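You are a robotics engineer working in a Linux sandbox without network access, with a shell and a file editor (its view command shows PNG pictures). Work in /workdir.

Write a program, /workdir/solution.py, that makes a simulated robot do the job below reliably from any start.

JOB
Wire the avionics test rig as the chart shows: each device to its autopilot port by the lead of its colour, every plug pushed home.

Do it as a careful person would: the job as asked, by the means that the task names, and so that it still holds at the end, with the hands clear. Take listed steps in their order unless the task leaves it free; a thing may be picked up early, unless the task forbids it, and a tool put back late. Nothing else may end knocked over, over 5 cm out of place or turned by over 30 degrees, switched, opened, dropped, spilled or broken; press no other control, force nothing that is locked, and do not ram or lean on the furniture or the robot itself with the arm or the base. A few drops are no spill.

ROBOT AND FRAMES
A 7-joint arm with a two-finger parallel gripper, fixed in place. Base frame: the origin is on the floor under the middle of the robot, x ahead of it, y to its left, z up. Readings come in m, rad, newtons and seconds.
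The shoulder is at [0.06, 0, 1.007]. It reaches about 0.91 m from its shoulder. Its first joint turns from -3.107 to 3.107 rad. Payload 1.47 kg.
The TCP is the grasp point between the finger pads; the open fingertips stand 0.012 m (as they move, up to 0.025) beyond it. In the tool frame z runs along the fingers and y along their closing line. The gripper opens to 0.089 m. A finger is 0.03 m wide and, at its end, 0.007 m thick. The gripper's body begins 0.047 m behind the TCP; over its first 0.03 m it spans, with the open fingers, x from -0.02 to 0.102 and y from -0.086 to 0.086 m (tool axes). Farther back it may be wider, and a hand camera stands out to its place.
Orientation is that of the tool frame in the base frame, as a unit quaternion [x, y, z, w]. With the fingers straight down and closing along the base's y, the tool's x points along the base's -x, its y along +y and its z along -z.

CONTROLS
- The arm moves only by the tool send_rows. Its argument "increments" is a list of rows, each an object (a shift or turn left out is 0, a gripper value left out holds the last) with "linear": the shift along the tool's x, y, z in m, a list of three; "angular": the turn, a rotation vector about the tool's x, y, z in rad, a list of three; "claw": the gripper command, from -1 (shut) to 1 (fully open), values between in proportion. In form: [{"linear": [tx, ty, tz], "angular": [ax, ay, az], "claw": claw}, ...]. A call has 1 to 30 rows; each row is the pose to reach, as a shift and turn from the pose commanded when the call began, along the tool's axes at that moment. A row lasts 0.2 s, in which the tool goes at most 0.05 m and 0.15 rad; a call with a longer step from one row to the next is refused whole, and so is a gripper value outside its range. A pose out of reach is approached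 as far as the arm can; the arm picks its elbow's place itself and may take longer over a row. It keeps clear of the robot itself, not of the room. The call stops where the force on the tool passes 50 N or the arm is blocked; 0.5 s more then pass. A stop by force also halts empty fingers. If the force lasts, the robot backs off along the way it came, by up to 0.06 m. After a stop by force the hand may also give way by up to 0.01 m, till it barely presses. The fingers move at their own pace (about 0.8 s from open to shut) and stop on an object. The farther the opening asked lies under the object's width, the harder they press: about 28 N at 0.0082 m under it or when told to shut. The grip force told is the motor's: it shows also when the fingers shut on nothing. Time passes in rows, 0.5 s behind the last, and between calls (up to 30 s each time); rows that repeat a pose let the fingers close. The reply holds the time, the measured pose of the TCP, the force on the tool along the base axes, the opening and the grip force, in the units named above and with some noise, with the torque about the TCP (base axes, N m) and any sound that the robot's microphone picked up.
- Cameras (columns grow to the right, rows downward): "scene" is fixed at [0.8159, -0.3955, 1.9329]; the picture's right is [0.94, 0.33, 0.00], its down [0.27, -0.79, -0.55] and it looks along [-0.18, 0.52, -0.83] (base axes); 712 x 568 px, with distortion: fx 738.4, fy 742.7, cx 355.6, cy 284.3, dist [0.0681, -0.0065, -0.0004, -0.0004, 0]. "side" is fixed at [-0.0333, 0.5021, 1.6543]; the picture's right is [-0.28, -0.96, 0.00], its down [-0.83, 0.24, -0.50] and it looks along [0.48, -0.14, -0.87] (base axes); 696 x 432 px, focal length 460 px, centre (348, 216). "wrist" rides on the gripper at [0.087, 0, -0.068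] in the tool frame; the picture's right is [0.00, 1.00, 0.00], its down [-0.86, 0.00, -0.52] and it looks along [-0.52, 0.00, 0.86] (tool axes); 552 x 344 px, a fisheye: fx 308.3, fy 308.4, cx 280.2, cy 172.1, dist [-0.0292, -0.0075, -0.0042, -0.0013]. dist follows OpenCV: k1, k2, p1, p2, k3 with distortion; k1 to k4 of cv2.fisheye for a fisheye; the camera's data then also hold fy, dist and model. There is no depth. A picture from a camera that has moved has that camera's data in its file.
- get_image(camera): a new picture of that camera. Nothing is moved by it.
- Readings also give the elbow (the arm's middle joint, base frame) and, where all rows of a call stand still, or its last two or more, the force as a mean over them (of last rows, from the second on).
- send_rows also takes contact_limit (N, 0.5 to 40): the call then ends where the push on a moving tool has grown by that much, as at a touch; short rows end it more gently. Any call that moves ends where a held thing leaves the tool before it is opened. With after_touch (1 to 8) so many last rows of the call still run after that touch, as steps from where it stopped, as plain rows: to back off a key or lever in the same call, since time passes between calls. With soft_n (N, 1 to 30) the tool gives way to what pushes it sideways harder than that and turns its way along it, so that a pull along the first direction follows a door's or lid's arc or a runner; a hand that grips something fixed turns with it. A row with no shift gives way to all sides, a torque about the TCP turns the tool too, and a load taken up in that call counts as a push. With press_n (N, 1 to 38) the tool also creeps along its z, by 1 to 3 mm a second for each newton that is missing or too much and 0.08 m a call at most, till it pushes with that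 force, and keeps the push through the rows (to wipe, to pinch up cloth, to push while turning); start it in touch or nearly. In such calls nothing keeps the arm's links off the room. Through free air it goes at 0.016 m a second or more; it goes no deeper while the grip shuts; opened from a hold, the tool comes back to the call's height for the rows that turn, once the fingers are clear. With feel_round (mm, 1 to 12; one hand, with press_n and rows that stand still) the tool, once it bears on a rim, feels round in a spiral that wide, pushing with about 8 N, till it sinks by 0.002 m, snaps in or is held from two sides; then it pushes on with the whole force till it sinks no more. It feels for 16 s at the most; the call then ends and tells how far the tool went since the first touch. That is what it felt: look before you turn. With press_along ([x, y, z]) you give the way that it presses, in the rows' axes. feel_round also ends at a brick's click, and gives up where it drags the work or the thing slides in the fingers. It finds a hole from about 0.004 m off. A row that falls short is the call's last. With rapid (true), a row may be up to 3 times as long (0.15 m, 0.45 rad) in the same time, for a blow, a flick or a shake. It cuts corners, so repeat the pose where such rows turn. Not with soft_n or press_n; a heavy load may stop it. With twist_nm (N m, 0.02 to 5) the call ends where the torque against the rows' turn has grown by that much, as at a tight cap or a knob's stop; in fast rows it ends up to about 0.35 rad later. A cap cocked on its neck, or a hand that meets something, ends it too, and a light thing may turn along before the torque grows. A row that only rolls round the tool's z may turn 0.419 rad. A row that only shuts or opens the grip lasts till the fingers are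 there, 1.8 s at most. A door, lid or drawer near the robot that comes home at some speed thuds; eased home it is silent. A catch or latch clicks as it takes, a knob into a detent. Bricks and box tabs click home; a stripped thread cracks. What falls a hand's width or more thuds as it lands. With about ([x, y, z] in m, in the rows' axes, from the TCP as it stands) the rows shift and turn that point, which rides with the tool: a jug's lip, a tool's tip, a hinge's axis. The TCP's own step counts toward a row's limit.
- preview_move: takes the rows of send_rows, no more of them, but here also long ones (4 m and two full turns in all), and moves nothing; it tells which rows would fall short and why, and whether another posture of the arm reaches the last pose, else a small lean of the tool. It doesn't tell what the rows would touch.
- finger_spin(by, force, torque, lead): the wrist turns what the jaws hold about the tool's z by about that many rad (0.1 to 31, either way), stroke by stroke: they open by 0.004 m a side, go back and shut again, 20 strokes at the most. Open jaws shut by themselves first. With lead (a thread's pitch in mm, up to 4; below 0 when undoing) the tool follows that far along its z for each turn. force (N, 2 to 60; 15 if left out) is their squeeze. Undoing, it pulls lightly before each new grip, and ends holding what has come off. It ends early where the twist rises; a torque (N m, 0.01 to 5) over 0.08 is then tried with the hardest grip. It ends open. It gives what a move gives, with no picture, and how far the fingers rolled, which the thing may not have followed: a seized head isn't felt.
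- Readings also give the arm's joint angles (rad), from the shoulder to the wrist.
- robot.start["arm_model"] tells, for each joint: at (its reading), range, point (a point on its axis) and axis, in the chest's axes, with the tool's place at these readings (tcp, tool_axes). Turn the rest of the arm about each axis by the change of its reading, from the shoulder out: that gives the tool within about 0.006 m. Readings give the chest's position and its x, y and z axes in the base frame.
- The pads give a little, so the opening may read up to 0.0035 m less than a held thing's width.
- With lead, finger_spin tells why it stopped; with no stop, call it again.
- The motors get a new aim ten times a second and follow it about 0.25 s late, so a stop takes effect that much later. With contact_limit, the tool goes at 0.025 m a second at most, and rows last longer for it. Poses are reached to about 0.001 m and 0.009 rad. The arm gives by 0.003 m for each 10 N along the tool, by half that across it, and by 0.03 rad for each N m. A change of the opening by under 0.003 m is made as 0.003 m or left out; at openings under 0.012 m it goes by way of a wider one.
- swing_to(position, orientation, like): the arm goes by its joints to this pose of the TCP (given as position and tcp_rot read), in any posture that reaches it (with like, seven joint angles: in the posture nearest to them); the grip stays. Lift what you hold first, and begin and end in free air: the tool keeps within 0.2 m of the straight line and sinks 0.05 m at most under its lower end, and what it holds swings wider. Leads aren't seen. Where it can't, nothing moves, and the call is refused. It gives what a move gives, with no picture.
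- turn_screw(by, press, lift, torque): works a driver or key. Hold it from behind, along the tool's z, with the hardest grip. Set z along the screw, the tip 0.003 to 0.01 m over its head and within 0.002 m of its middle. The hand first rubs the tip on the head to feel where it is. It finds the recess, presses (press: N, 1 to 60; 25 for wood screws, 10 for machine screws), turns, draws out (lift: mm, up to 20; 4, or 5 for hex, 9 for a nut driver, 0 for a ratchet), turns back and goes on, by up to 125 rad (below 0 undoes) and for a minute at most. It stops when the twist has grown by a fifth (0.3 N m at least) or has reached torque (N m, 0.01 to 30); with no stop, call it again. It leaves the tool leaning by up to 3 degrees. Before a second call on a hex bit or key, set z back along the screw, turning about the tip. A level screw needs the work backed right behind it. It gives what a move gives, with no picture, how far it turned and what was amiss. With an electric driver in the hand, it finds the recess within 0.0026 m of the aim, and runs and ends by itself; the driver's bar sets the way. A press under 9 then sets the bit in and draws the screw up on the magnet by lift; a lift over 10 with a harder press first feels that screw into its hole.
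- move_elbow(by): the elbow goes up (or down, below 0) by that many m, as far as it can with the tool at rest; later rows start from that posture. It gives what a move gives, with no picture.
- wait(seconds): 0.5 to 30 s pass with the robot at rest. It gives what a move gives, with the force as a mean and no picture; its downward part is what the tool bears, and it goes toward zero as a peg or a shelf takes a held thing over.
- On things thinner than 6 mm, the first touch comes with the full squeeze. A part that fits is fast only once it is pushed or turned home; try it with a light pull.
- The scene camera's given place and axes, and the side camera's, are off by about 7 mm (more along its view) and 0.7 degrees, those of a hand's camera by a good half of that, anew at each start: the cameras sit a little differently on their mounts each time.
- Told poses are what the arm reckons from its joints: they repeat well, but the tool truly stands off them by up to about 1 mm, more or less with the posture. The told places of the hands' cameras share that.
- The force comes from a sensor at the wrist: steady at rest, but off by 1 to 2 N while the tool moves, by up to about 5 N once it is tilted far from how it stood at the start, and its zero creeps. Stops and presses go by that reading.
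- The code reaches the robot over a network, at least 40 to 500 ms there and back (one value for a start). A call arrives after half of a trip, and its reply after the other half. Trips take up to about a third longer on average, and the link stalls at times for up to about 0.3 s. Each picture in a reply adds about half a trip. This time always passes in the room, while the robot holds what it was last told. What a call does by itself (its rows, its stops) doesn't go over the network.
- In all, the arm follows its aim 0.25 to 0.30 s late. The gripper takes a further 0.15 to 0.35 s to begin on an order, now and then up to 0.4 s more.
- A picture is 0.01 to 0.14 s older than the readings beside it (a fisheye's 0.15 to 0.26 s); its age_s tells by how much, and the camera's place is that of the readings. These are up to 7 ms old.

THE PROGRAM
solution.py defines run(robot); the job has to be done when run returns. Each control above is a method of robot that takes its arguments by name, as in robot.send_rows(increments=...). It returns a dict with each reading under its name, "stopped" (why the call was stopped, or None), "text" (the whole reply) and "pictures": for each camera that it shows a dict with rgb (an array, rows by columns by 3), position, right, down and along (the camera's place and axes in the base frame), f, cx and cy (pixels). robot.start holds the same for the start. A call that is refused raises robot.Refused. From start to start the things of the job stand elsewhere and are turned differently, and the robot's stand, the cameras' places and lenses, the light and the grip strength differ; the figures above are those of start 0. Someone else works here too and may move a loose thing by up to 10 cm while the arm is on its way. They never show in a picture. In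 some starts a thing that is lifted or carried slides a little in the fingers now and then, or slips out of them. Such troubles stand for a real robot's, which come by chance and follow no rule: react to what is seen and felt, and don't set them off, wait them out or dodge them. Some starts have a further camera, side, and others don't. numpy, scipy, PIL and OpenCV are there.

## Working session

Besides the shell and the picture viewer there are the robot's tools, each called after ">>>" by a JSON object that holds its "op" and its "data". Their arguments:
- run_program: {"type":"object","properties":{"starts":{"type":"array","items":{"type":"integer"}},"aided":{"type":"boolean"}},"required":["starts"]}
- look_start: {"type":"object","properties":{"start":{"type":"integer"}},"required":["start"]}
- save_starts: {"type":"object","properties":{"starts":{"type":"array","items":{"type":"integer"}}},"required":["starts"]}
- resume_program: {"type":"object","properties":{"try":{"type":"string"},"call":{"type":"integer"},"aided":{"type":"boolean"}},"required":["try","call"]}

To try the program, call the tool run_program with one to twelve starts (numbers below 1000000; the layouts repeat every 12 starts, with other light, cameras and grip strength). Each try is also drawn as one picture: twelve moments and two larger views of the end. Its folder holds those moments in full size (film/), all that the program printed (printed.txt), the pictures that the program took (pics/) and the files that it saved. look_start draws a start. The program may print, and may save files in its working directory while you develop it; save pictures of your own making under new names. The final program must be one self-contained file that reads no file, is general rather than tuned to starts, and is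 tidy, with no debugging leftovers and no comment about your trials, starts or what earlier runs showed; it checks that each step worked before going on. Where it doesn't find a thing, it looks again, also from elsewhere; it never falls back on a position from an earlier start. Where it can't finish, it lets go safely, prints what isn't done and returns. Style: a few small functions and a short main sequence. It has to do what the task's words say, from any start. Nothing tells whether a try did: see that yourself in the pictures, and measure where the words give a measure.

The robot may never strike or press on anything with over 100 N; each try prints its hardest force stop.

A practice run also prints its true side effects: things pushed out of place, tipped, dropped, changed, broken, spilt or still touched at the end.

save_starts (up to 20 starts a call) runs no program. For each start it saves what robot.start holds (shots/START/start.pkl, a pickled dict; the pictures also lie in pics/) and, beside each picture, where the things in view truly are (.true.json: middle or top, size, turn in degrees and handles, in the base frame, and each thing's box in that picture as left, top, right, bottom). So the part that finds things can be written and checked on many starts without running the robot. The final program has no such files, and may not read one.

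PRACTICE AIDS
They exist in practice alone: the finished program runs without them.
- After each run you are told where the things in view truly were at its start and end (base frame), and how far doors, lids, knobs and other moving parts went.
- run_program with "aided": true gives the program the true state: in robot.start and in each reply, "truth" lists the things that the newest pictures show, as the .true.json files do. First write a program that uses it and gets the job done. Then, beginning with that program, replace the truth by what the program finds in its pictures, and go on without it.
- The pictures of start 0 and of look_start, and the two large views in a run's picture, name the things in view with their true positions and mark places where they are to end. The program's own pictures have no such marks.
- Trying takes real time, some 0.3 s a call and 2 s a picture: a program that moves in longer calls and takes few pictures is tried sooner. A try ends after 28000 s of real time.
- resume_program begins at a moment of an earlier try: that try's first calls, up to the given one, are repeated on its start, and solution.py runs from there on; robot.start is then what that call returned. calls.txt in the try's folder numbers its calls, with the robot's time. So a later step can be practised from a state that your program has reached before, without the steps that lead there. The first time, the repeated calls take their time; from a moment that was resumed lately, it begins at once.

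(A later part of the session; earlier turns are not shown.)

```bash
cd /workdir; ls; ls dev runs tmp; cat dev/core0.py
```

```text
dev
pics
runs
shots
solution.py
start0
tmp
dev:
base.py
core0.py
e1.py
e2.py
e3.py
e4.py
mont.py
t1.py
t2.py
t3.py
t4.py
t5.py
vis0.py

runs:
002_start10
003_start3
004_start3
005_start3
006_start0
006_start1
006_start10
006_start11
006_start2
006_start4
006_start5
006_start6
006_start8
006_start9

tmp:
a.png
b.png
m0.png
m1.png
rigs.pkl
s3.pkl
import cv2
import numpy as np
from scipy.optimize import least_squares
from scipy.spatial.transform import Rotation

DEG = np.pi / 180
DEVICE_Y = (0.33, 0.275, 0.22, 0.165, -0.165, -0.23, -0.305)
PORT_Y = tuple(0.036 * (3 - i) for i in range(7))
LABELS = [((0.0125, y, 0.0503), (0.0083, 0.024)) for y in DEVICE_Y] + \
         [((0.0168, y, 0.0553), (0.0115, 0.0115)) for y in PORT_Y]
SHOULDER = np.array([0.06, 0.0, 1.007])


def heading(yaw):
    return np.array([np.cos(yaw), np.sin(yaw), 0.0])


def spin(yaw):
    return Rotation.from_euler("z", yaw).as_matrix()


class View:
    def __init__(self, picture, frame, mount=np.zeros(6)):
        self.picture, self.rgb = picture, picture["rgb"]
        axes = Rotation.from_matrix(np.column_stack([picture[k] for k in ("right", "down", "along")]))
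        back = spin(-frame[3])
        self.place = back @ (picture["position"] + axes.apply(mount[:3]) - frame[:3])
        self.axes = back @ (axes * Rotation.from_rotvec(mount[3:])).as_matrix()

    def project(self, points):
        p = self.picture
        q = (np.asarray(points) - self.place) @ self.axes
        k = p.get("dist", np.zeros(5))
        off = np.hypot(q[..., 0], q[..., 1]) + 1e-12
        angle = np.minimum(np.arctan2(off, q[..., 2]), 1.3)
        if p.get("model") == "fisheye":
            radius = angle * np.polyval([k[3], k[2], k[1], k[0], 1], angle ** 2)
        else:
            r = np.tan(np.minimum(angle, 1.0))
            radius = r * np.polyval([k[4], k[1], k[0], 1], r ** 2)
        return q[..., :2] * (radius / off)[..., None] * (p["f"], p.get("fy", p["f"])) + (p["cx"], p["cy"])

    def sample(self, points, image=None):
        uv = self.project(points).astype(np.float32)
        return cv2.remap(self.rgb if image is None else image, uv[..., 0], uv[..., 1], cv2.INTER_LINEAR)


def grid(xs, ys, z):
    return np.stack(np.broadcast_arrays(xs[:, None], ys[None, :], z), -1)


def match_rig(view, frame, yaws, reach=(0.4, 0.8), step=0.003):
    fine = grid(np.arange(-0.009, 0.045, 0.001), np.arange(-0.345, 0.366, 0.001), 0)
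    white, known = np.zeros(fine.shape[:2], np.float32), abs(fine[..., 1]) < 0.13
    for centre, half in LABELS:
        gap = abs(fine[..., :2] - centre[:2]) - half
        white[gap.max(-1) < 0] = 1
        known |= (gap[..., 1] < 0.005) & (fine[..., 0] < 0.026)
    pattern, known = (cv2.resize(np.float32(a), None, fx=0.001 / step, fy=0.001 / step, interpolation=cv2.INTER_AREA)
                      for a in ((white - white[known].mean()) * known, known))
    grey, best = view.rgb.min(2).astype(np.float32), (0, None)
    for yaw in yaws:
        points = grid(np.arange(0.25, 1.0, step), np.arange(-0.8, 0.8, step), 0.052) @ spin(yaw).T
        flat = view.sample(points, grey)
        mean, square = (cv2.matchTemplate(a, known, cv2.TM_CCORR) / known.sum() for a in (flat, flat ** 2))
        score = cv2.matchTemplate(flat, pattern, cv2.TM_CCORR) / np.sqrt(
            (square - mean ** 2 + 200) * known.sum() * (pattern ** 2).sum())
        at = np.unravel_index(score.argmax(), score.shape)
        if score[at] > best[0]:
            origin = points[at] + spin(yaw) @ (0.008, 0.344, -0.052)
            best = (score[at], np.r_[frame[:3] + spin(frame[3]) @ origin, frame[3] + yaw])
    return best


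def tool_axes(yaw, tilt, lean=0):
    return Rotation.from_euler("ZXY", [yaw, lean + np.pi, tilt]).as_matrix()


class Hand:
    def __init__(self, robot, frame):
        self.robot, self.frame = robot, frame
        self.log = []
        self.take(robot.start)
        self.aim = (self.p, self.R)

    def take(self, reply):
        self.reply = reply
        self.p, self.R = np.array(reply["position"]), Rotation.from_quat(reply["tcp_rot"]).as_matrix()
        self.log.append(('move', reply))
        return reply

    def base(self, p, R):
        return self.frame[:3] + spin(self.frame[3]) @ p, spin(self.frame[3]) @ R

    def swing(self, p, yaw, tilt):
        p, R = self.base(np.array(p), tool_axes(yaw, tilt))
        b = np.arctan2(p[1], p[0] - 0.06)
        r = self.take(self.robot.swing_to(position=p.tolist(), orientation=Rotation.from_matrix(R).as_quat().tolist(),
                                          like=[b, 0.1, 0, 2.1, 0, 0.8, b - yaw - self.frame[3]]))
        print('swing', r['time_s'], r['joint angles'], r['stopped'])

    def go(self, p, yaw, tilt, width=None, hold=1, **kw):
        p, R = self.base(np.array(p), tool_axes(yaw, tilt))
        d = self.R.T @ (p - self.p); w = Rotation.from_matrix(self.R.T @ R).as_rotvec()
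        n = int(max(1, np.ceil(np.linalg.norm(d) / 0.04), np.ceil(np.linalg.norm(w) / 0.14)))
        rows = [dict(linear=(d * min(k, n) / n).tolist(), angular=(w * min(k, n) / n).tolist()) for k in range(1, n + 1 + hold)]
        if width is not None:
            for r in rows: r['claw'] = min(1, width / 0.0889 * 2 - 1)
        r = self.take(self.robot.send_rows(increments=rows, **kw))
        print('go', r['time_s'], r['joint angles'], r['stopped'], r.get('out of reach, approached as far as the arm can', ''))

    def look(self, tag):
        r = self.robot.get_image(camera='wrist'); r['pose'] = self.reply; self.log.append((tag, r)); return r
```

```bash
cd /workdir; cat dev/e4.py; cat dev/t2.py; cat dev/mont.py; cat dev/base.py
```

```text
import pickle, time
def run(robot):
    t0 = time.time()
    f0 = np.array([0, 0, 0.73, 0.])
    sc, frame = match_rig(View(robot.start['pictures']['scene'], f0), f0, np.arange(-90, 91, 1.5) * DEG)
    print(sc, frame)
    h = Hand(robot, frame); T = 15 * DEG
    h.swing((-0.15, 0, 0.23), 0, T); r = h.look('over')
    sc, frame = match_rig(View(r['pictures']['wrist'], f0), f0, frame[3] + np.arange(-3, 3.1, 0.5) * DEG); print(sc, frame)
    h.frame = frame
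    h.go((-0.15, 0.25, 0.2), 0, T); h.look('over')
    h.go((-0.07, 0.22, 0.09), 0, T, width=0.06, hold=3); h.look('near')
    h.go((-0.06, 0, 0.08), 0, T, width=0.016, hold=3); h.look('near')
    h.go((-0.07, -0.2, 0.09), 0, T, width=0.03, hold=3); h.look('near')
    h.go((-0.15, -0.25, 0.2), 0, T, width=0.089); h.look('over')
    h.go((-0.05, 0.05, 0.11), -90 * DEG, T); h.look('turn')
    h.go((-0.05, 0.0, 0.11), 0, T)
    h.go((-0.05, -0.05, 0.11), 90 * DEG, T); h.look('turn')
    for name in ('purple plug', 'white plug'):
        ts = [t for t in r['truth'] if t['name'] == name]
        ps = [spin(-frame[3]) @ (np.array(t['centre']) - frame[:3]) for t in ts]
        k = int(np.argmin([abs(p[1]) for p in ps])); p = ps[k]
        yaw = ((ts[k]['yaw'] + 90) * DEG - frame[3] + np.pi) % (2 * np.pi) - np.pi
        q = p - 0.013 * heading(yaw)
        if name[0] == 'w': h.go((-0.12, 0, 0.11), 0, T)
        h.go((*(q - 0.04 * heading(yaw))[:2], 0.09), yaw, T, width=0.03, hold=3); h.look('hover')
        h.go((*q[:2], 0.045), yaw, T); h.look('hover')
        if name[0] == 'p':
            h.go((*q[:2], 0.034), yaw, T, hold=0)
            h.go((*q[:2], 0.02), yaw, T, contact_limit=3, hold=0); h.look('touch')
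        h.go((*q[:2], 0.11), yaw, T)
    pickle.dump((frame, h.log), open('log.pkl', 'wb'))
    print('real', t0, time.time())
import sys; sys.path.insert(0,'dev')
from vis0 import *
from mont import mont
from scipy.ndimage import gaussian_filter1d
np.set_printoptions(precision=4,suppress=True,linewidth=150)
L=looks('runs/003_start3/log.pkl')[1:19]
px=[128,236,345,457,568,642,716,790,864,938,1012,1120,1250,1398]
P=np.array([[0.64-0.0005*(121 if 4<=i<=10 else 129),0.36-0.0005*p,0.78] for i,p in enumerate(px)])
size=[(0.023,0.023) if 4<=i<=10 else (0.046,0.016) for i in range(14)]
def meas(c,p,sz,yaw=0,m=0.004):
    s=0.0002; w=int((sz[0]+2*m+0.002)/s)//2*2+1; h=int((sz[1]+2*m+0.002)/s)//2*2+1
    ex=np.array([np.sin(yaw),-np.cos(yaw),0])*s; ey=-np.array([np.cos(yaw),np.sin(yaw),0])*s
    o=p-ex*(w//2)-ey*(h//2)
    uv=c.project([o,o+ex*w,o+ey*h,o+ex*w+ey*h])
    if (uv<2).any() or (uv>[549,341]).any(): return None
    if np.linalg.norm(uv[0]-uv[1])/(w*s*1000)<0.9: return None
    g=c.plane(o,ex,ey,w,h).min(2).astype(float)
    out=[]
    for ax,n,half,other in ((0,w,sz[0]/2/s,sz[1]/2/s),(1,h,sz[1]/2/s,sz[0]/2/s)):
        G=g if ax==0 else g.T
        mid=G.shape[0]//2; k=int(other*0.8)
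        pr=np.percentile(G[mid-k:mid+k+1],80,axis=0); d=gaussian_filter1d(pr,2,order=1)
        e=[]
        for sg in (1,-1):
            c0=int(n//2-sg*half); r=int(m/s); seg=sg*d[c0-r:c0+r+1]; j=seg.argmax()
            if j==0 or j==len(seg)-1: return None
            e.append(c0-r+j+0.5*(seg[j-1]-seg[j+1])/(seg[j-1]-2*seg[j]+seg[j+1]))
        out.append(e)
    out=np.array(out)
    return c.project(o+ex*out[0].mean()+ey*out[1].mean()), (out[:,1]-out[:,0])*s
fix=np.zeros(6)
for it in range(4):
    obs=[]
    for j,pic in enumerate(L):
        c=Cam(pic,fix)
        for i in range(14):
            r=meas(c,P[i],size[i],m=0.004 if it<2 else 0.002)
            if r is not None: obs.append((j,i,r[0],r[1]))
    def res(x):
        cs=[Cam(p,x[:6]) for p in L]; Q=x[6:].reshape(-1,3)
        return np.concatenate([np.concatenate([cs[j].project(Q[i])-uv for j,i,uv,_ in obs]), x[:3]/0.004,x[3:6]/0.007])
    r=least_squares(res,np.r_[fix,P.ravel()],loss='soft_l1',x_scale=0.001); fix=r.x[:6]; P=r.x[6:].reshape(-1,3)
    print(len(obs),fix,np.sqrt(np.mean(r.fun**2)),np.median(abs(r.fun)))
for i in range(14): print(i,P[i],P[i]-P[7],np.median([o[3] for o in obs if o[1]==i],0))
e=r.fun[:-6].reshape(-1,2)
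for j in range(len(L)):
    k=[n for n,o in enumerate(obs) if o[0]==j]; print(j,len(k),e[k].mean(0),e[k].std(0))
ims=[]
for j in (12,13,14,15,16,17):
    c=Cam(L[j],fix)
    im=c.plane([P[7,0]-0.0145,0.34,0.79],[0,-0.0004,0],[0,0,-0.0004],1800,175)[:,:,::-1]
    ims.append((255*(im/255.)**0.55).astype(np.uint8))
cv2.imwrite('tmp/a.png',mont(ims,1))
pickle.dump((fix,P),open('tmp/s3.pkl','wb'))
import sys, cv2, numpy as np
def mont(ims, cols, scale=1.0):
    ims=[cv2.resize(i,None,fx=scale,fy=scale,interpolation=cv2.INTER_CUBIC if scale>1 else cv2.INTER_AREA) for i in ims]
    h=max(i.shape[0] for i in ims); w=max(i.shape[1] for i in ims)
    rows=(len(ims)+cols-1)//cols
    out=np.zeros((rows*h,cols*w,3),np.uint8)
    for k,i in enumerate(ims):
        if i.ndim==2: i=np.dstack([i]*3)
        out[k//cols*h:k//cols*h+i.shape[0],k%cols*w:k%cols*w+i.shape[1]]=i
    return out
if __name__=='__main__':
    out,cols,scale=sys.argv[1],int(sys.argv[2]),float(sys.argv[3])
    ims=[]
    for f in sys.argv[4:]:
        i=cv2.imread(f); cv2.putText(i,f.split('/')[-1][:-4],(3,12),0,0.4,(0,255,255),1); ims.append(i)
    cv2.imwrite(out,mont(ims,cols,scale))
import numpy as np, cv2, pickle, time
from scipy.spatial.transform import Rotation as Rot

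def tool_rot(yaw, tilt):
    c, s = np.cos(yaw), np.sin(yaw)
    f = np.array([c, s, 0.]); up = np.array([0, 0, 1.])
    x = f*np.cos(tilt) + up*np.sin(tilt)
    z = f*np.sin(tilt) - up*np.cos(tilt)
    return np.column_stack([x, np.cross(z, x), z])

class Arm:
    def __init__(s, robot):
        s.r = robot; s.log = []; s.take(robot.start, 'start')
    def take(s, rep, tag=''):
        s.rep = rep
        if 'position' in rep:
            s.p = np.array(rep['position']); s.R = Rot.from_quat(rep['tcp_rot']).as_matrix()
        s.log.append((tag, rep))
        return rep
    def go(s, p=None, R=None, claw=None, step=0.04, turn=0.14, hold=0, **kw):
        p = s.p if p is None else np.array(p, float); R = s.R if R is None else R
        while True:
            d = s.R.T @ (p - s.p); w = Rot.from_matrix(s.R.T @ R).as_rotvec()
            n = int(max(1, np.ceil(np.linalg.norm(d)/step), np.ceil(np.linalg.norm(w)/turn)))
            m = min(n, 30-hold)
            rows = [dict(linear=list(map(float, d*min(k, m)/n)), angular=list(map(float, w*min(k, m)/n))) for k in range(1, m+1+hold)]
            if claw is not None:
                for r in rows: r['claw'] = claw
            rep = s.take(s.r.send_rows(increments=rows, **kw), 'go')
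            if m == n or rep['stopped']: return rep
    def swing(s, p, R, like=None):
        kw = {} if like is None else dict(like=like)
        return s.take(s.r.swing_to(position=list(map(float, p)), orientation=list(map(float, Rot.from_matrix(R).as_quat())), **kw), 'swing')
    def look(s, cam='wrist', tag='look'):
        rep = s.r.get_image(camera=cam); s.log.append((tag, rep)); return rep
    def save(s, name='log.pkl'):
        pickle.dump(s.log, open(name, 'wb'))

from scipy.optimize import least_squares
def fk(m, q):
    R = np.eye(3); t = np.zeros(3)
    for a, p, d in zip(m['axis'], m['point'], np.asarray(q) - m['at']):
        r = Rot.from_rotvec(np.array(a)/np.linalg.norm(a)*d).as_matrix()
        t = t + R @ (p - r @ p); R = R @ r
    return t + R @ m['tcp'] + [0, 0, 1.007], R @ np.array(m['tool_axes']).T
def ik(m, p, R):
    b = np.arctan2(p[1], p[0]-0.06); yaw = np.arctan2(-R[0,1], R[1,1])
    yaw = np.arctan2(R[1,0], R[0,0])
    q0 = np.array([b, 0.3, 0, 1.8, 0, 1.2, (b-yaw+np.pi) % (2*np.pi)-np.pi])
    def res(q):
        a, B = fk(m, q)
        return np.r_[a-p, 0.3*Rot.from_matrix(B @ R.T).as_rotvec(), 0.01*q[2]]
    rg = np.array(m['range'])
    r = least_squares(res, np.clip(q0, rg[:,0]+.01, rg[:,1]-.01), bounds=(rg[:,0], rg[:,1]))
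    return r.x, np.linalg.norm(r.fun[:6])
def brief(r):
    return ' | '.join(l for l in r['text'].split('\n') if not l.startswith(('chest', 'elbow', 'joints allow', 'tcp_rot')))
```

```bash
cd /workdir; python3 dev/mont.py tmp/a.png 3 1 runs/006_start0/pics/001_wrist.png runs/006_start2/pics/001_wrist.png runs/006_start4/pics/001_wrist.png runs/006_start5/pics/001_wrist.png runs/006_start6/pics/001_wrist.png runs/006_start8/pics/001_wrist.png runs/006_start9/pics/001_wrist.png runs/006_start10/pics/001_wrist.png runs/006_start11/pics/001_wrist.png; ls runs/006_start0/pics; cat dev/vis0.py
```

```text
000_scene.json
000_scene.png
000_side.json
000_side.png
000_wrist.json
000_wrist.png
003_wrist.json
003_wrist.png
005_wrist.json
005_wrist.png
008_wrist.json
008_wrist.png
010_wrist.json
010_wrist.png
013_wrist.json
013_wrist.png
015_wrist.json
015_wrist.png
018_wrist.json
018_wrist.png
022_wrist.json
022_wrist.png
024_wrist.json
024_wrist.png
026_wrist.json
026_wrist.png
030_wrist.json
030_wrist.png
035_wrist.json
035_wrist.png
038_wrist.json
038_wrist.png
import numpy as np, cv2, pickle
from scipy.spatial.transform import Rotation as Rot
from scipy.optimize import least_squares
class Cam:
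    def __init__(s, pic, fix=np.zeros(6)):
        s.pic=pic; s.rgb=pic['rgb']
        R=np.column_stack([pic['right'],pic['down'],pic['along']])
        R=Rot.from_matrix(R).as_matrix()
        s.p=np.array(pic['position'])+R@fix[:3]; s.R=R@Rot.from_rotvec(fix[3:6]).as_matrix()
        s.f=np.array([pic['f'],pic.get('fy',pic['f'])]); s.c=np.array([pic['cx'],pic['cy']])
        s.k=np.array(pic.get('dist',[0]*5),float); s.fish=pic.get('model')=='fisheye'
    def project(s,P):
        q=(np.asarray(P,float)-s.p)@s.R
        if s.fish:
            r=np.hypot(q[...,0],q[...,1])+1e-12; t=np.arctan2(r,q[...,2]); t2=t*t
            td=t*(1+t2*(s.k[0]+t2*(s.k[1]+t2*(s.k[2]+t2*s.k[3]))))
            td=np.where(t>1.4,10,td)
            return q[...,:2]*(td/r)[...,None]*s.f+s.c
        x=q[...,0]/q[...,2]; y=q[...,1]/q[...,2]; r2=x*x+y*y; k=s.k
        g=1+r2*(k[0]+r2*(k[1]+r2*k[4]))
        return np.stack([x*g+2*k[2]*x*y+k[3]*(r2+2*x*x), y*g+k[2]*(r2+2*y*y)+2*k[3]*x*y],-1)*s.f+s.c
    def ray(s,uv):
        d=(np.asarray(uv,float)-s.c)/s.f; td=np.linalg.norm(d,axis=-1)+1e-12; t=td.copy()
        for _ in range(20):
            t2=t*t; t=td/(1+t2*(s.k[0]+t2*(s.k[1]+t2*(s.k[2]+t2*s.k[3]))))
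        return np.concatenate([d*(np.sin(t)/td)[...,None],np.cos(t)[...,None]],-1)@s.R.T
    def plane(s,o,ex,ey,w,h):
        g=np.asarray(o)+np.arange(w)[None,:,None]*np.asarray(ex)+np.arange(h)[:,None,None]*np.asarray(ey)
        uv=s.project(g).astype(np.float32)
        return cv2.remap(s.rgb,uv[...,0],uv[...,1],cv2.INTER_CUBIC)
def looks(path):
    log=pickle.load(open(path,'rb'))
    return [r['pictures']['wrist'] for t,r in log if 'wrist' in r.get('pictures',{})][ WARN:0@0.011] global loadsave.cpp:275 findDecoder imread_('runs/006_start0/pics/001_wrist.png'): can't open/read file: check file path/integrity
[ WARN:0@0.011] global loadsave.cpp:275 findDecoder imread_('runs/006_start2/pics/001_wrist.png'): can't open/read file: check file path/integrity
[ WARN:0@0.011] global loadsave.cpp:275 findDecoder imread_('runs/006_start4/pics/001_wrist.png'): can't open/read file: check file path/integrity
[ WARN:0@0.011] global loadsave.cpp:275 findDecoder imread_('runs/006_start5/pics/001_wrist.png'): can't open/read file: check file path/integrity
[ WARN:0@0.012] global loadsave.cpp:275 findDecoder imread_('runs/006_start6/pics/001_wrist.png'): can't open/read file: check file path/integrity
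[ WARN:0@0.012] global loadsave.cpp:275 findDecoder imread_('runs/006_start8/pics/001_wrist.png'): can't open/read file: check file path/integrity
[ WARN:0@0.012] global loadsave.cpp:275 findDecoder imread_('runs/006_start9/pics/001_wrist.png'): can't open/read file: check file path/integrity
[ WARN:0@0.012] global loadsave.cpp:275 findDecoder imread_('runs/006_start10/pics/001_wrist.png'): can't open/read file: check file path/integrity
[ WARN:0@0.012] global loadsave.cpp:275 findDecoder imread_('runs/006_start11/pics/001_wrist.png'): can't open/read file: check file path/integrity
Traceback (most recent call last):
  File "/workdir/dev/mont.py", line 16, in <module>
    cv2.imwrite(out,mont(ims,cols,scale))
                    ~~~~^^^^^^^^^^^^^^^^
  File "/workdir/dev/mont.py", line 3, in mont
    ims=[cv2.resize(i,None,fx=scale,fy=scale,interpolation=cv2.INTER_CUBIC if scale>1 else cv2.INTER_AREA) for i in ims]
         ~~~~~~~~~~^^^^^^^^^^^^^^^^^^^^^^^^^^^^^^^^^^^^^^^^^^^^^^^^^^^^^^^^^^^^^^^^^^^^^^^^^^^^^^^^^^^^^^^
cv2.error: OpenCV(4.12.0) /io/opencv/modules/imgproc/src/resize.cpp:4208: error: (-215:Assertion failed) !ssize.empty() in function 'resize'
```

View /workdir/tmp/a.png

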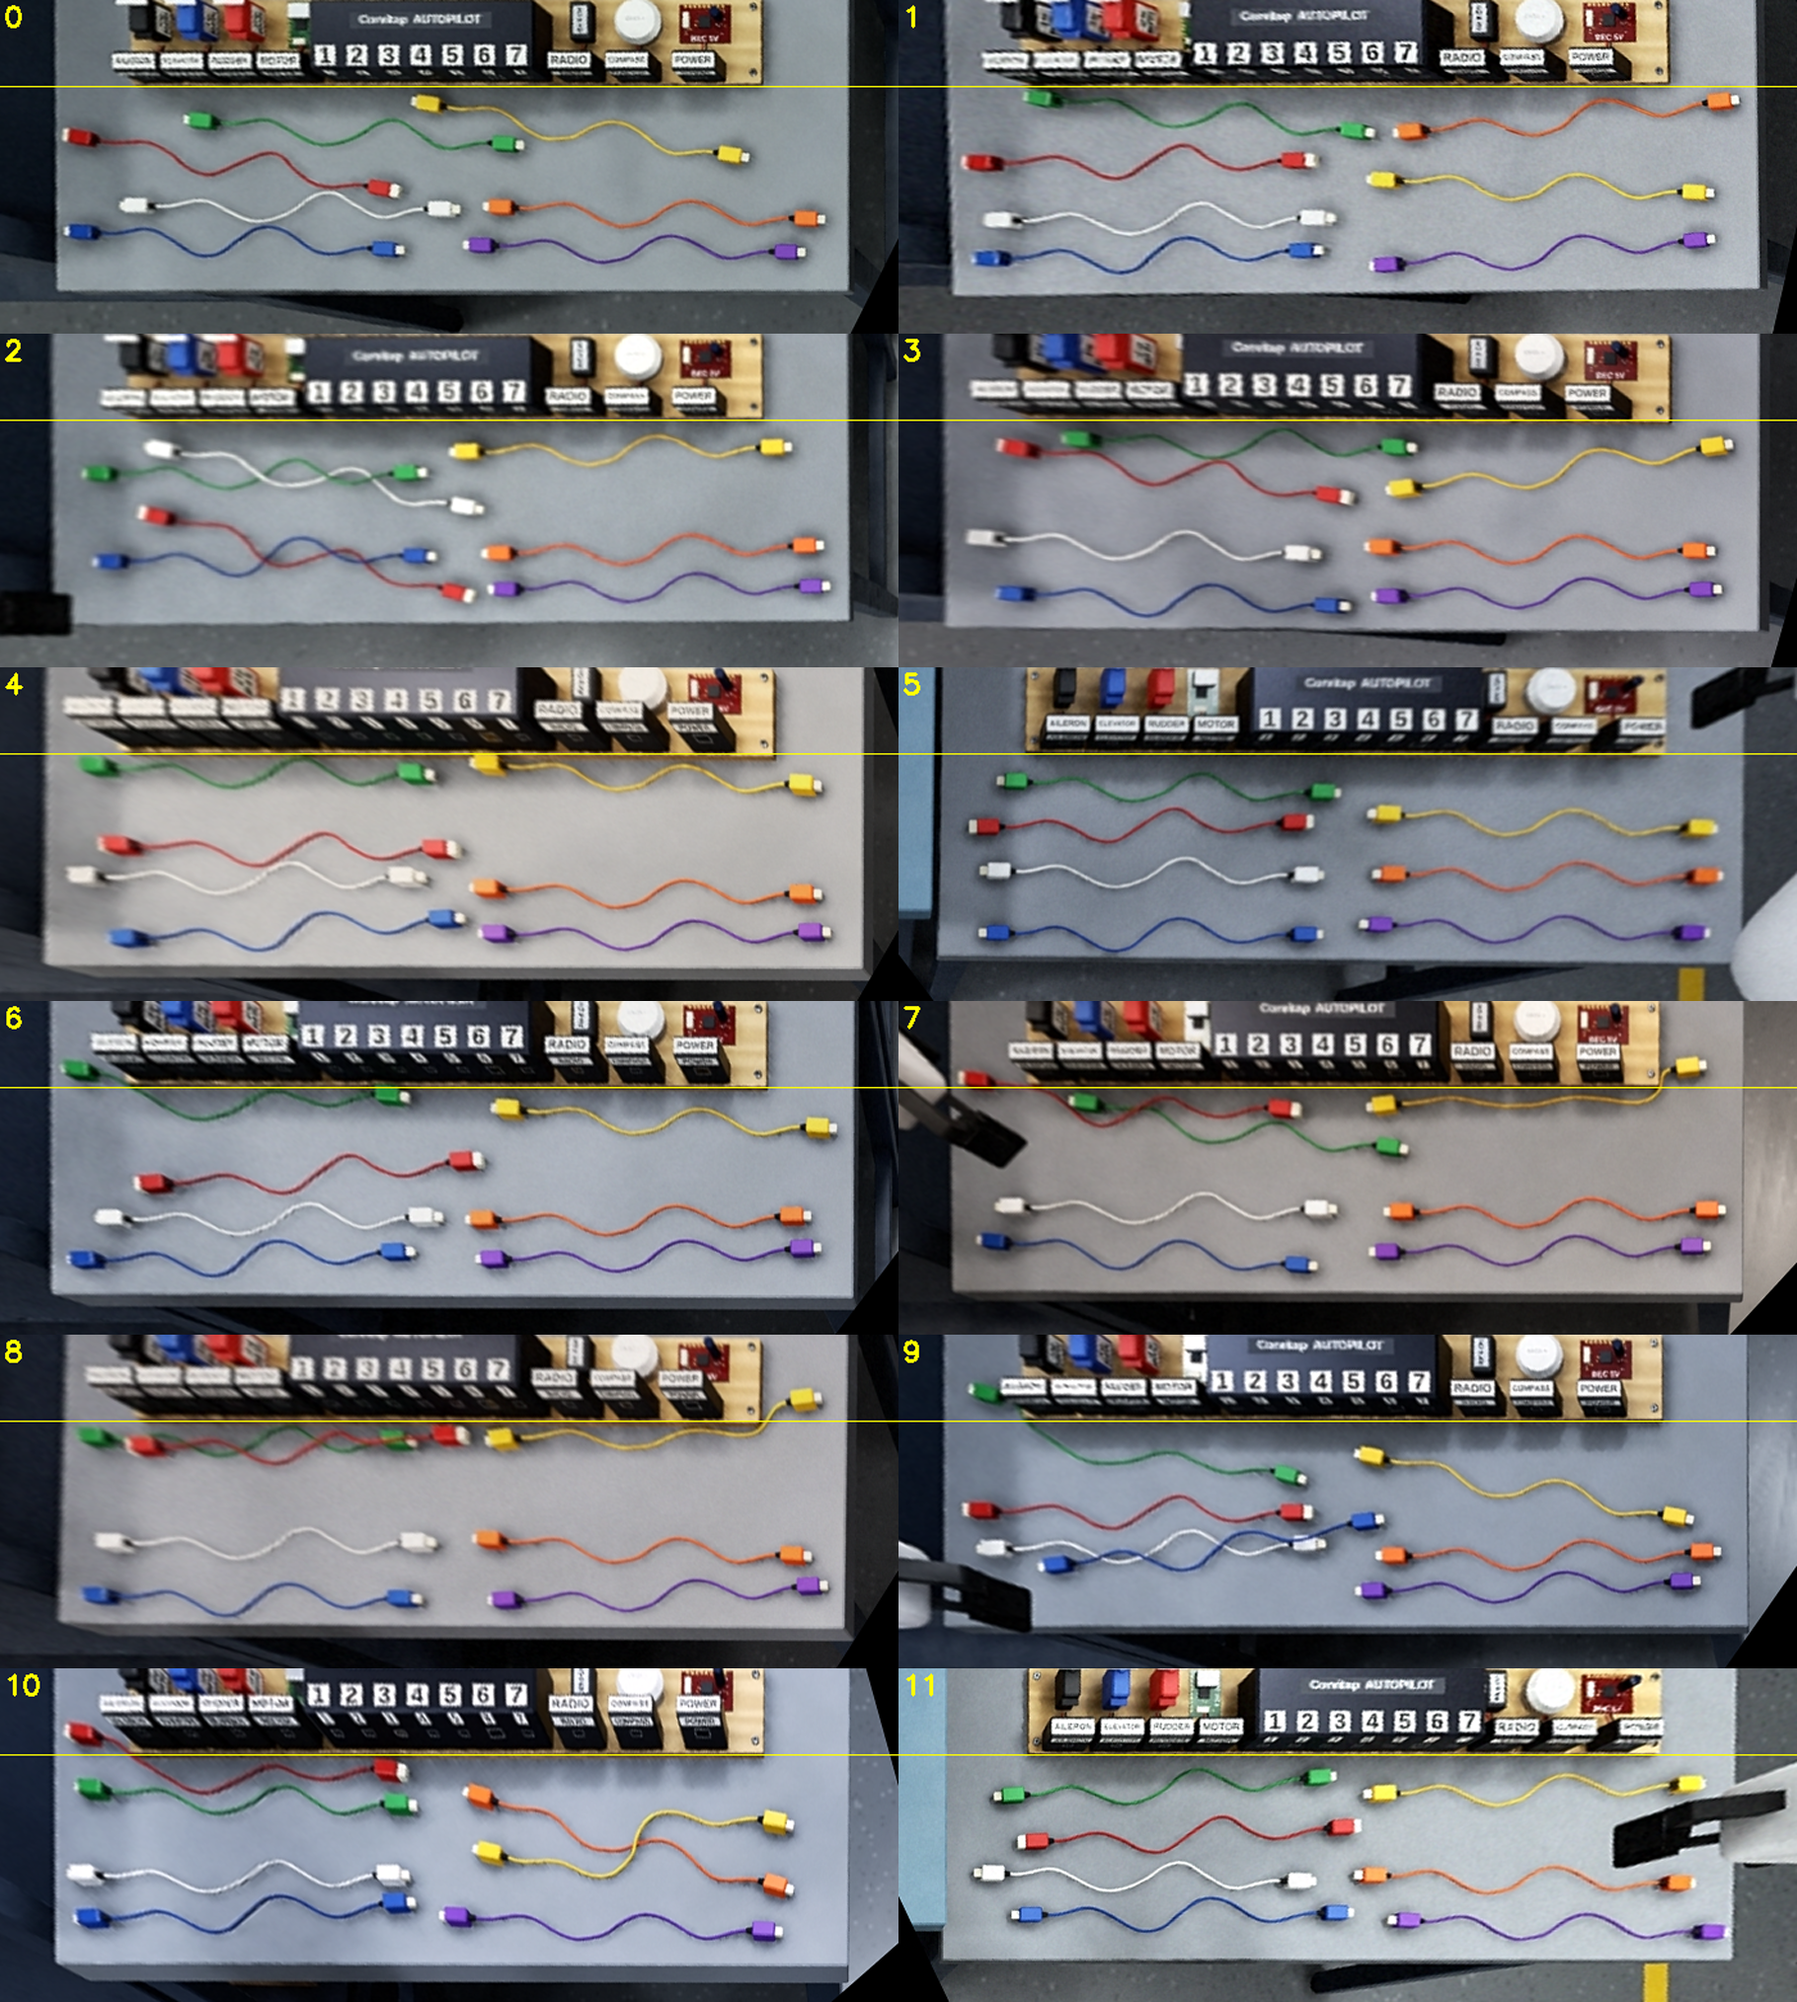

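```bash
cd /workdir; cp tmp/a.png tmp/layouts.png; for s in 0 2 4 5 6 8; do ls runs/006_start$s/pics/*_wrist.png | sed -n 2p; done | xargs python3 dev/mont.py tmp/a.png 3 1; head -3 runs/006_start0/printed.txt runs/006_start2/printed.txt
```

```text
==> runs/006_start0/printed.txt <==
0.7737561 [0.60475463 0.4062928  0.73       0.8115781 ]
swing 6.9 [0.38, 0.045, 0.197, 2.093, 0.07, 0.75, -0.281] None
0.4129355 [0.4688118  0.23546656 0.73       0.78539816]

==> runs/006_start2/printed.txt <==
0.8456189 [ 0.708 -0.024  0.73   0.   ]
swing 6.3 [0.024, -0.068, -0.077, 2.224, 0.017, 0.724, -0.063] None
0.44881335 [ 0.49151003 -0.0582914   0.73       -0.00872665]
```

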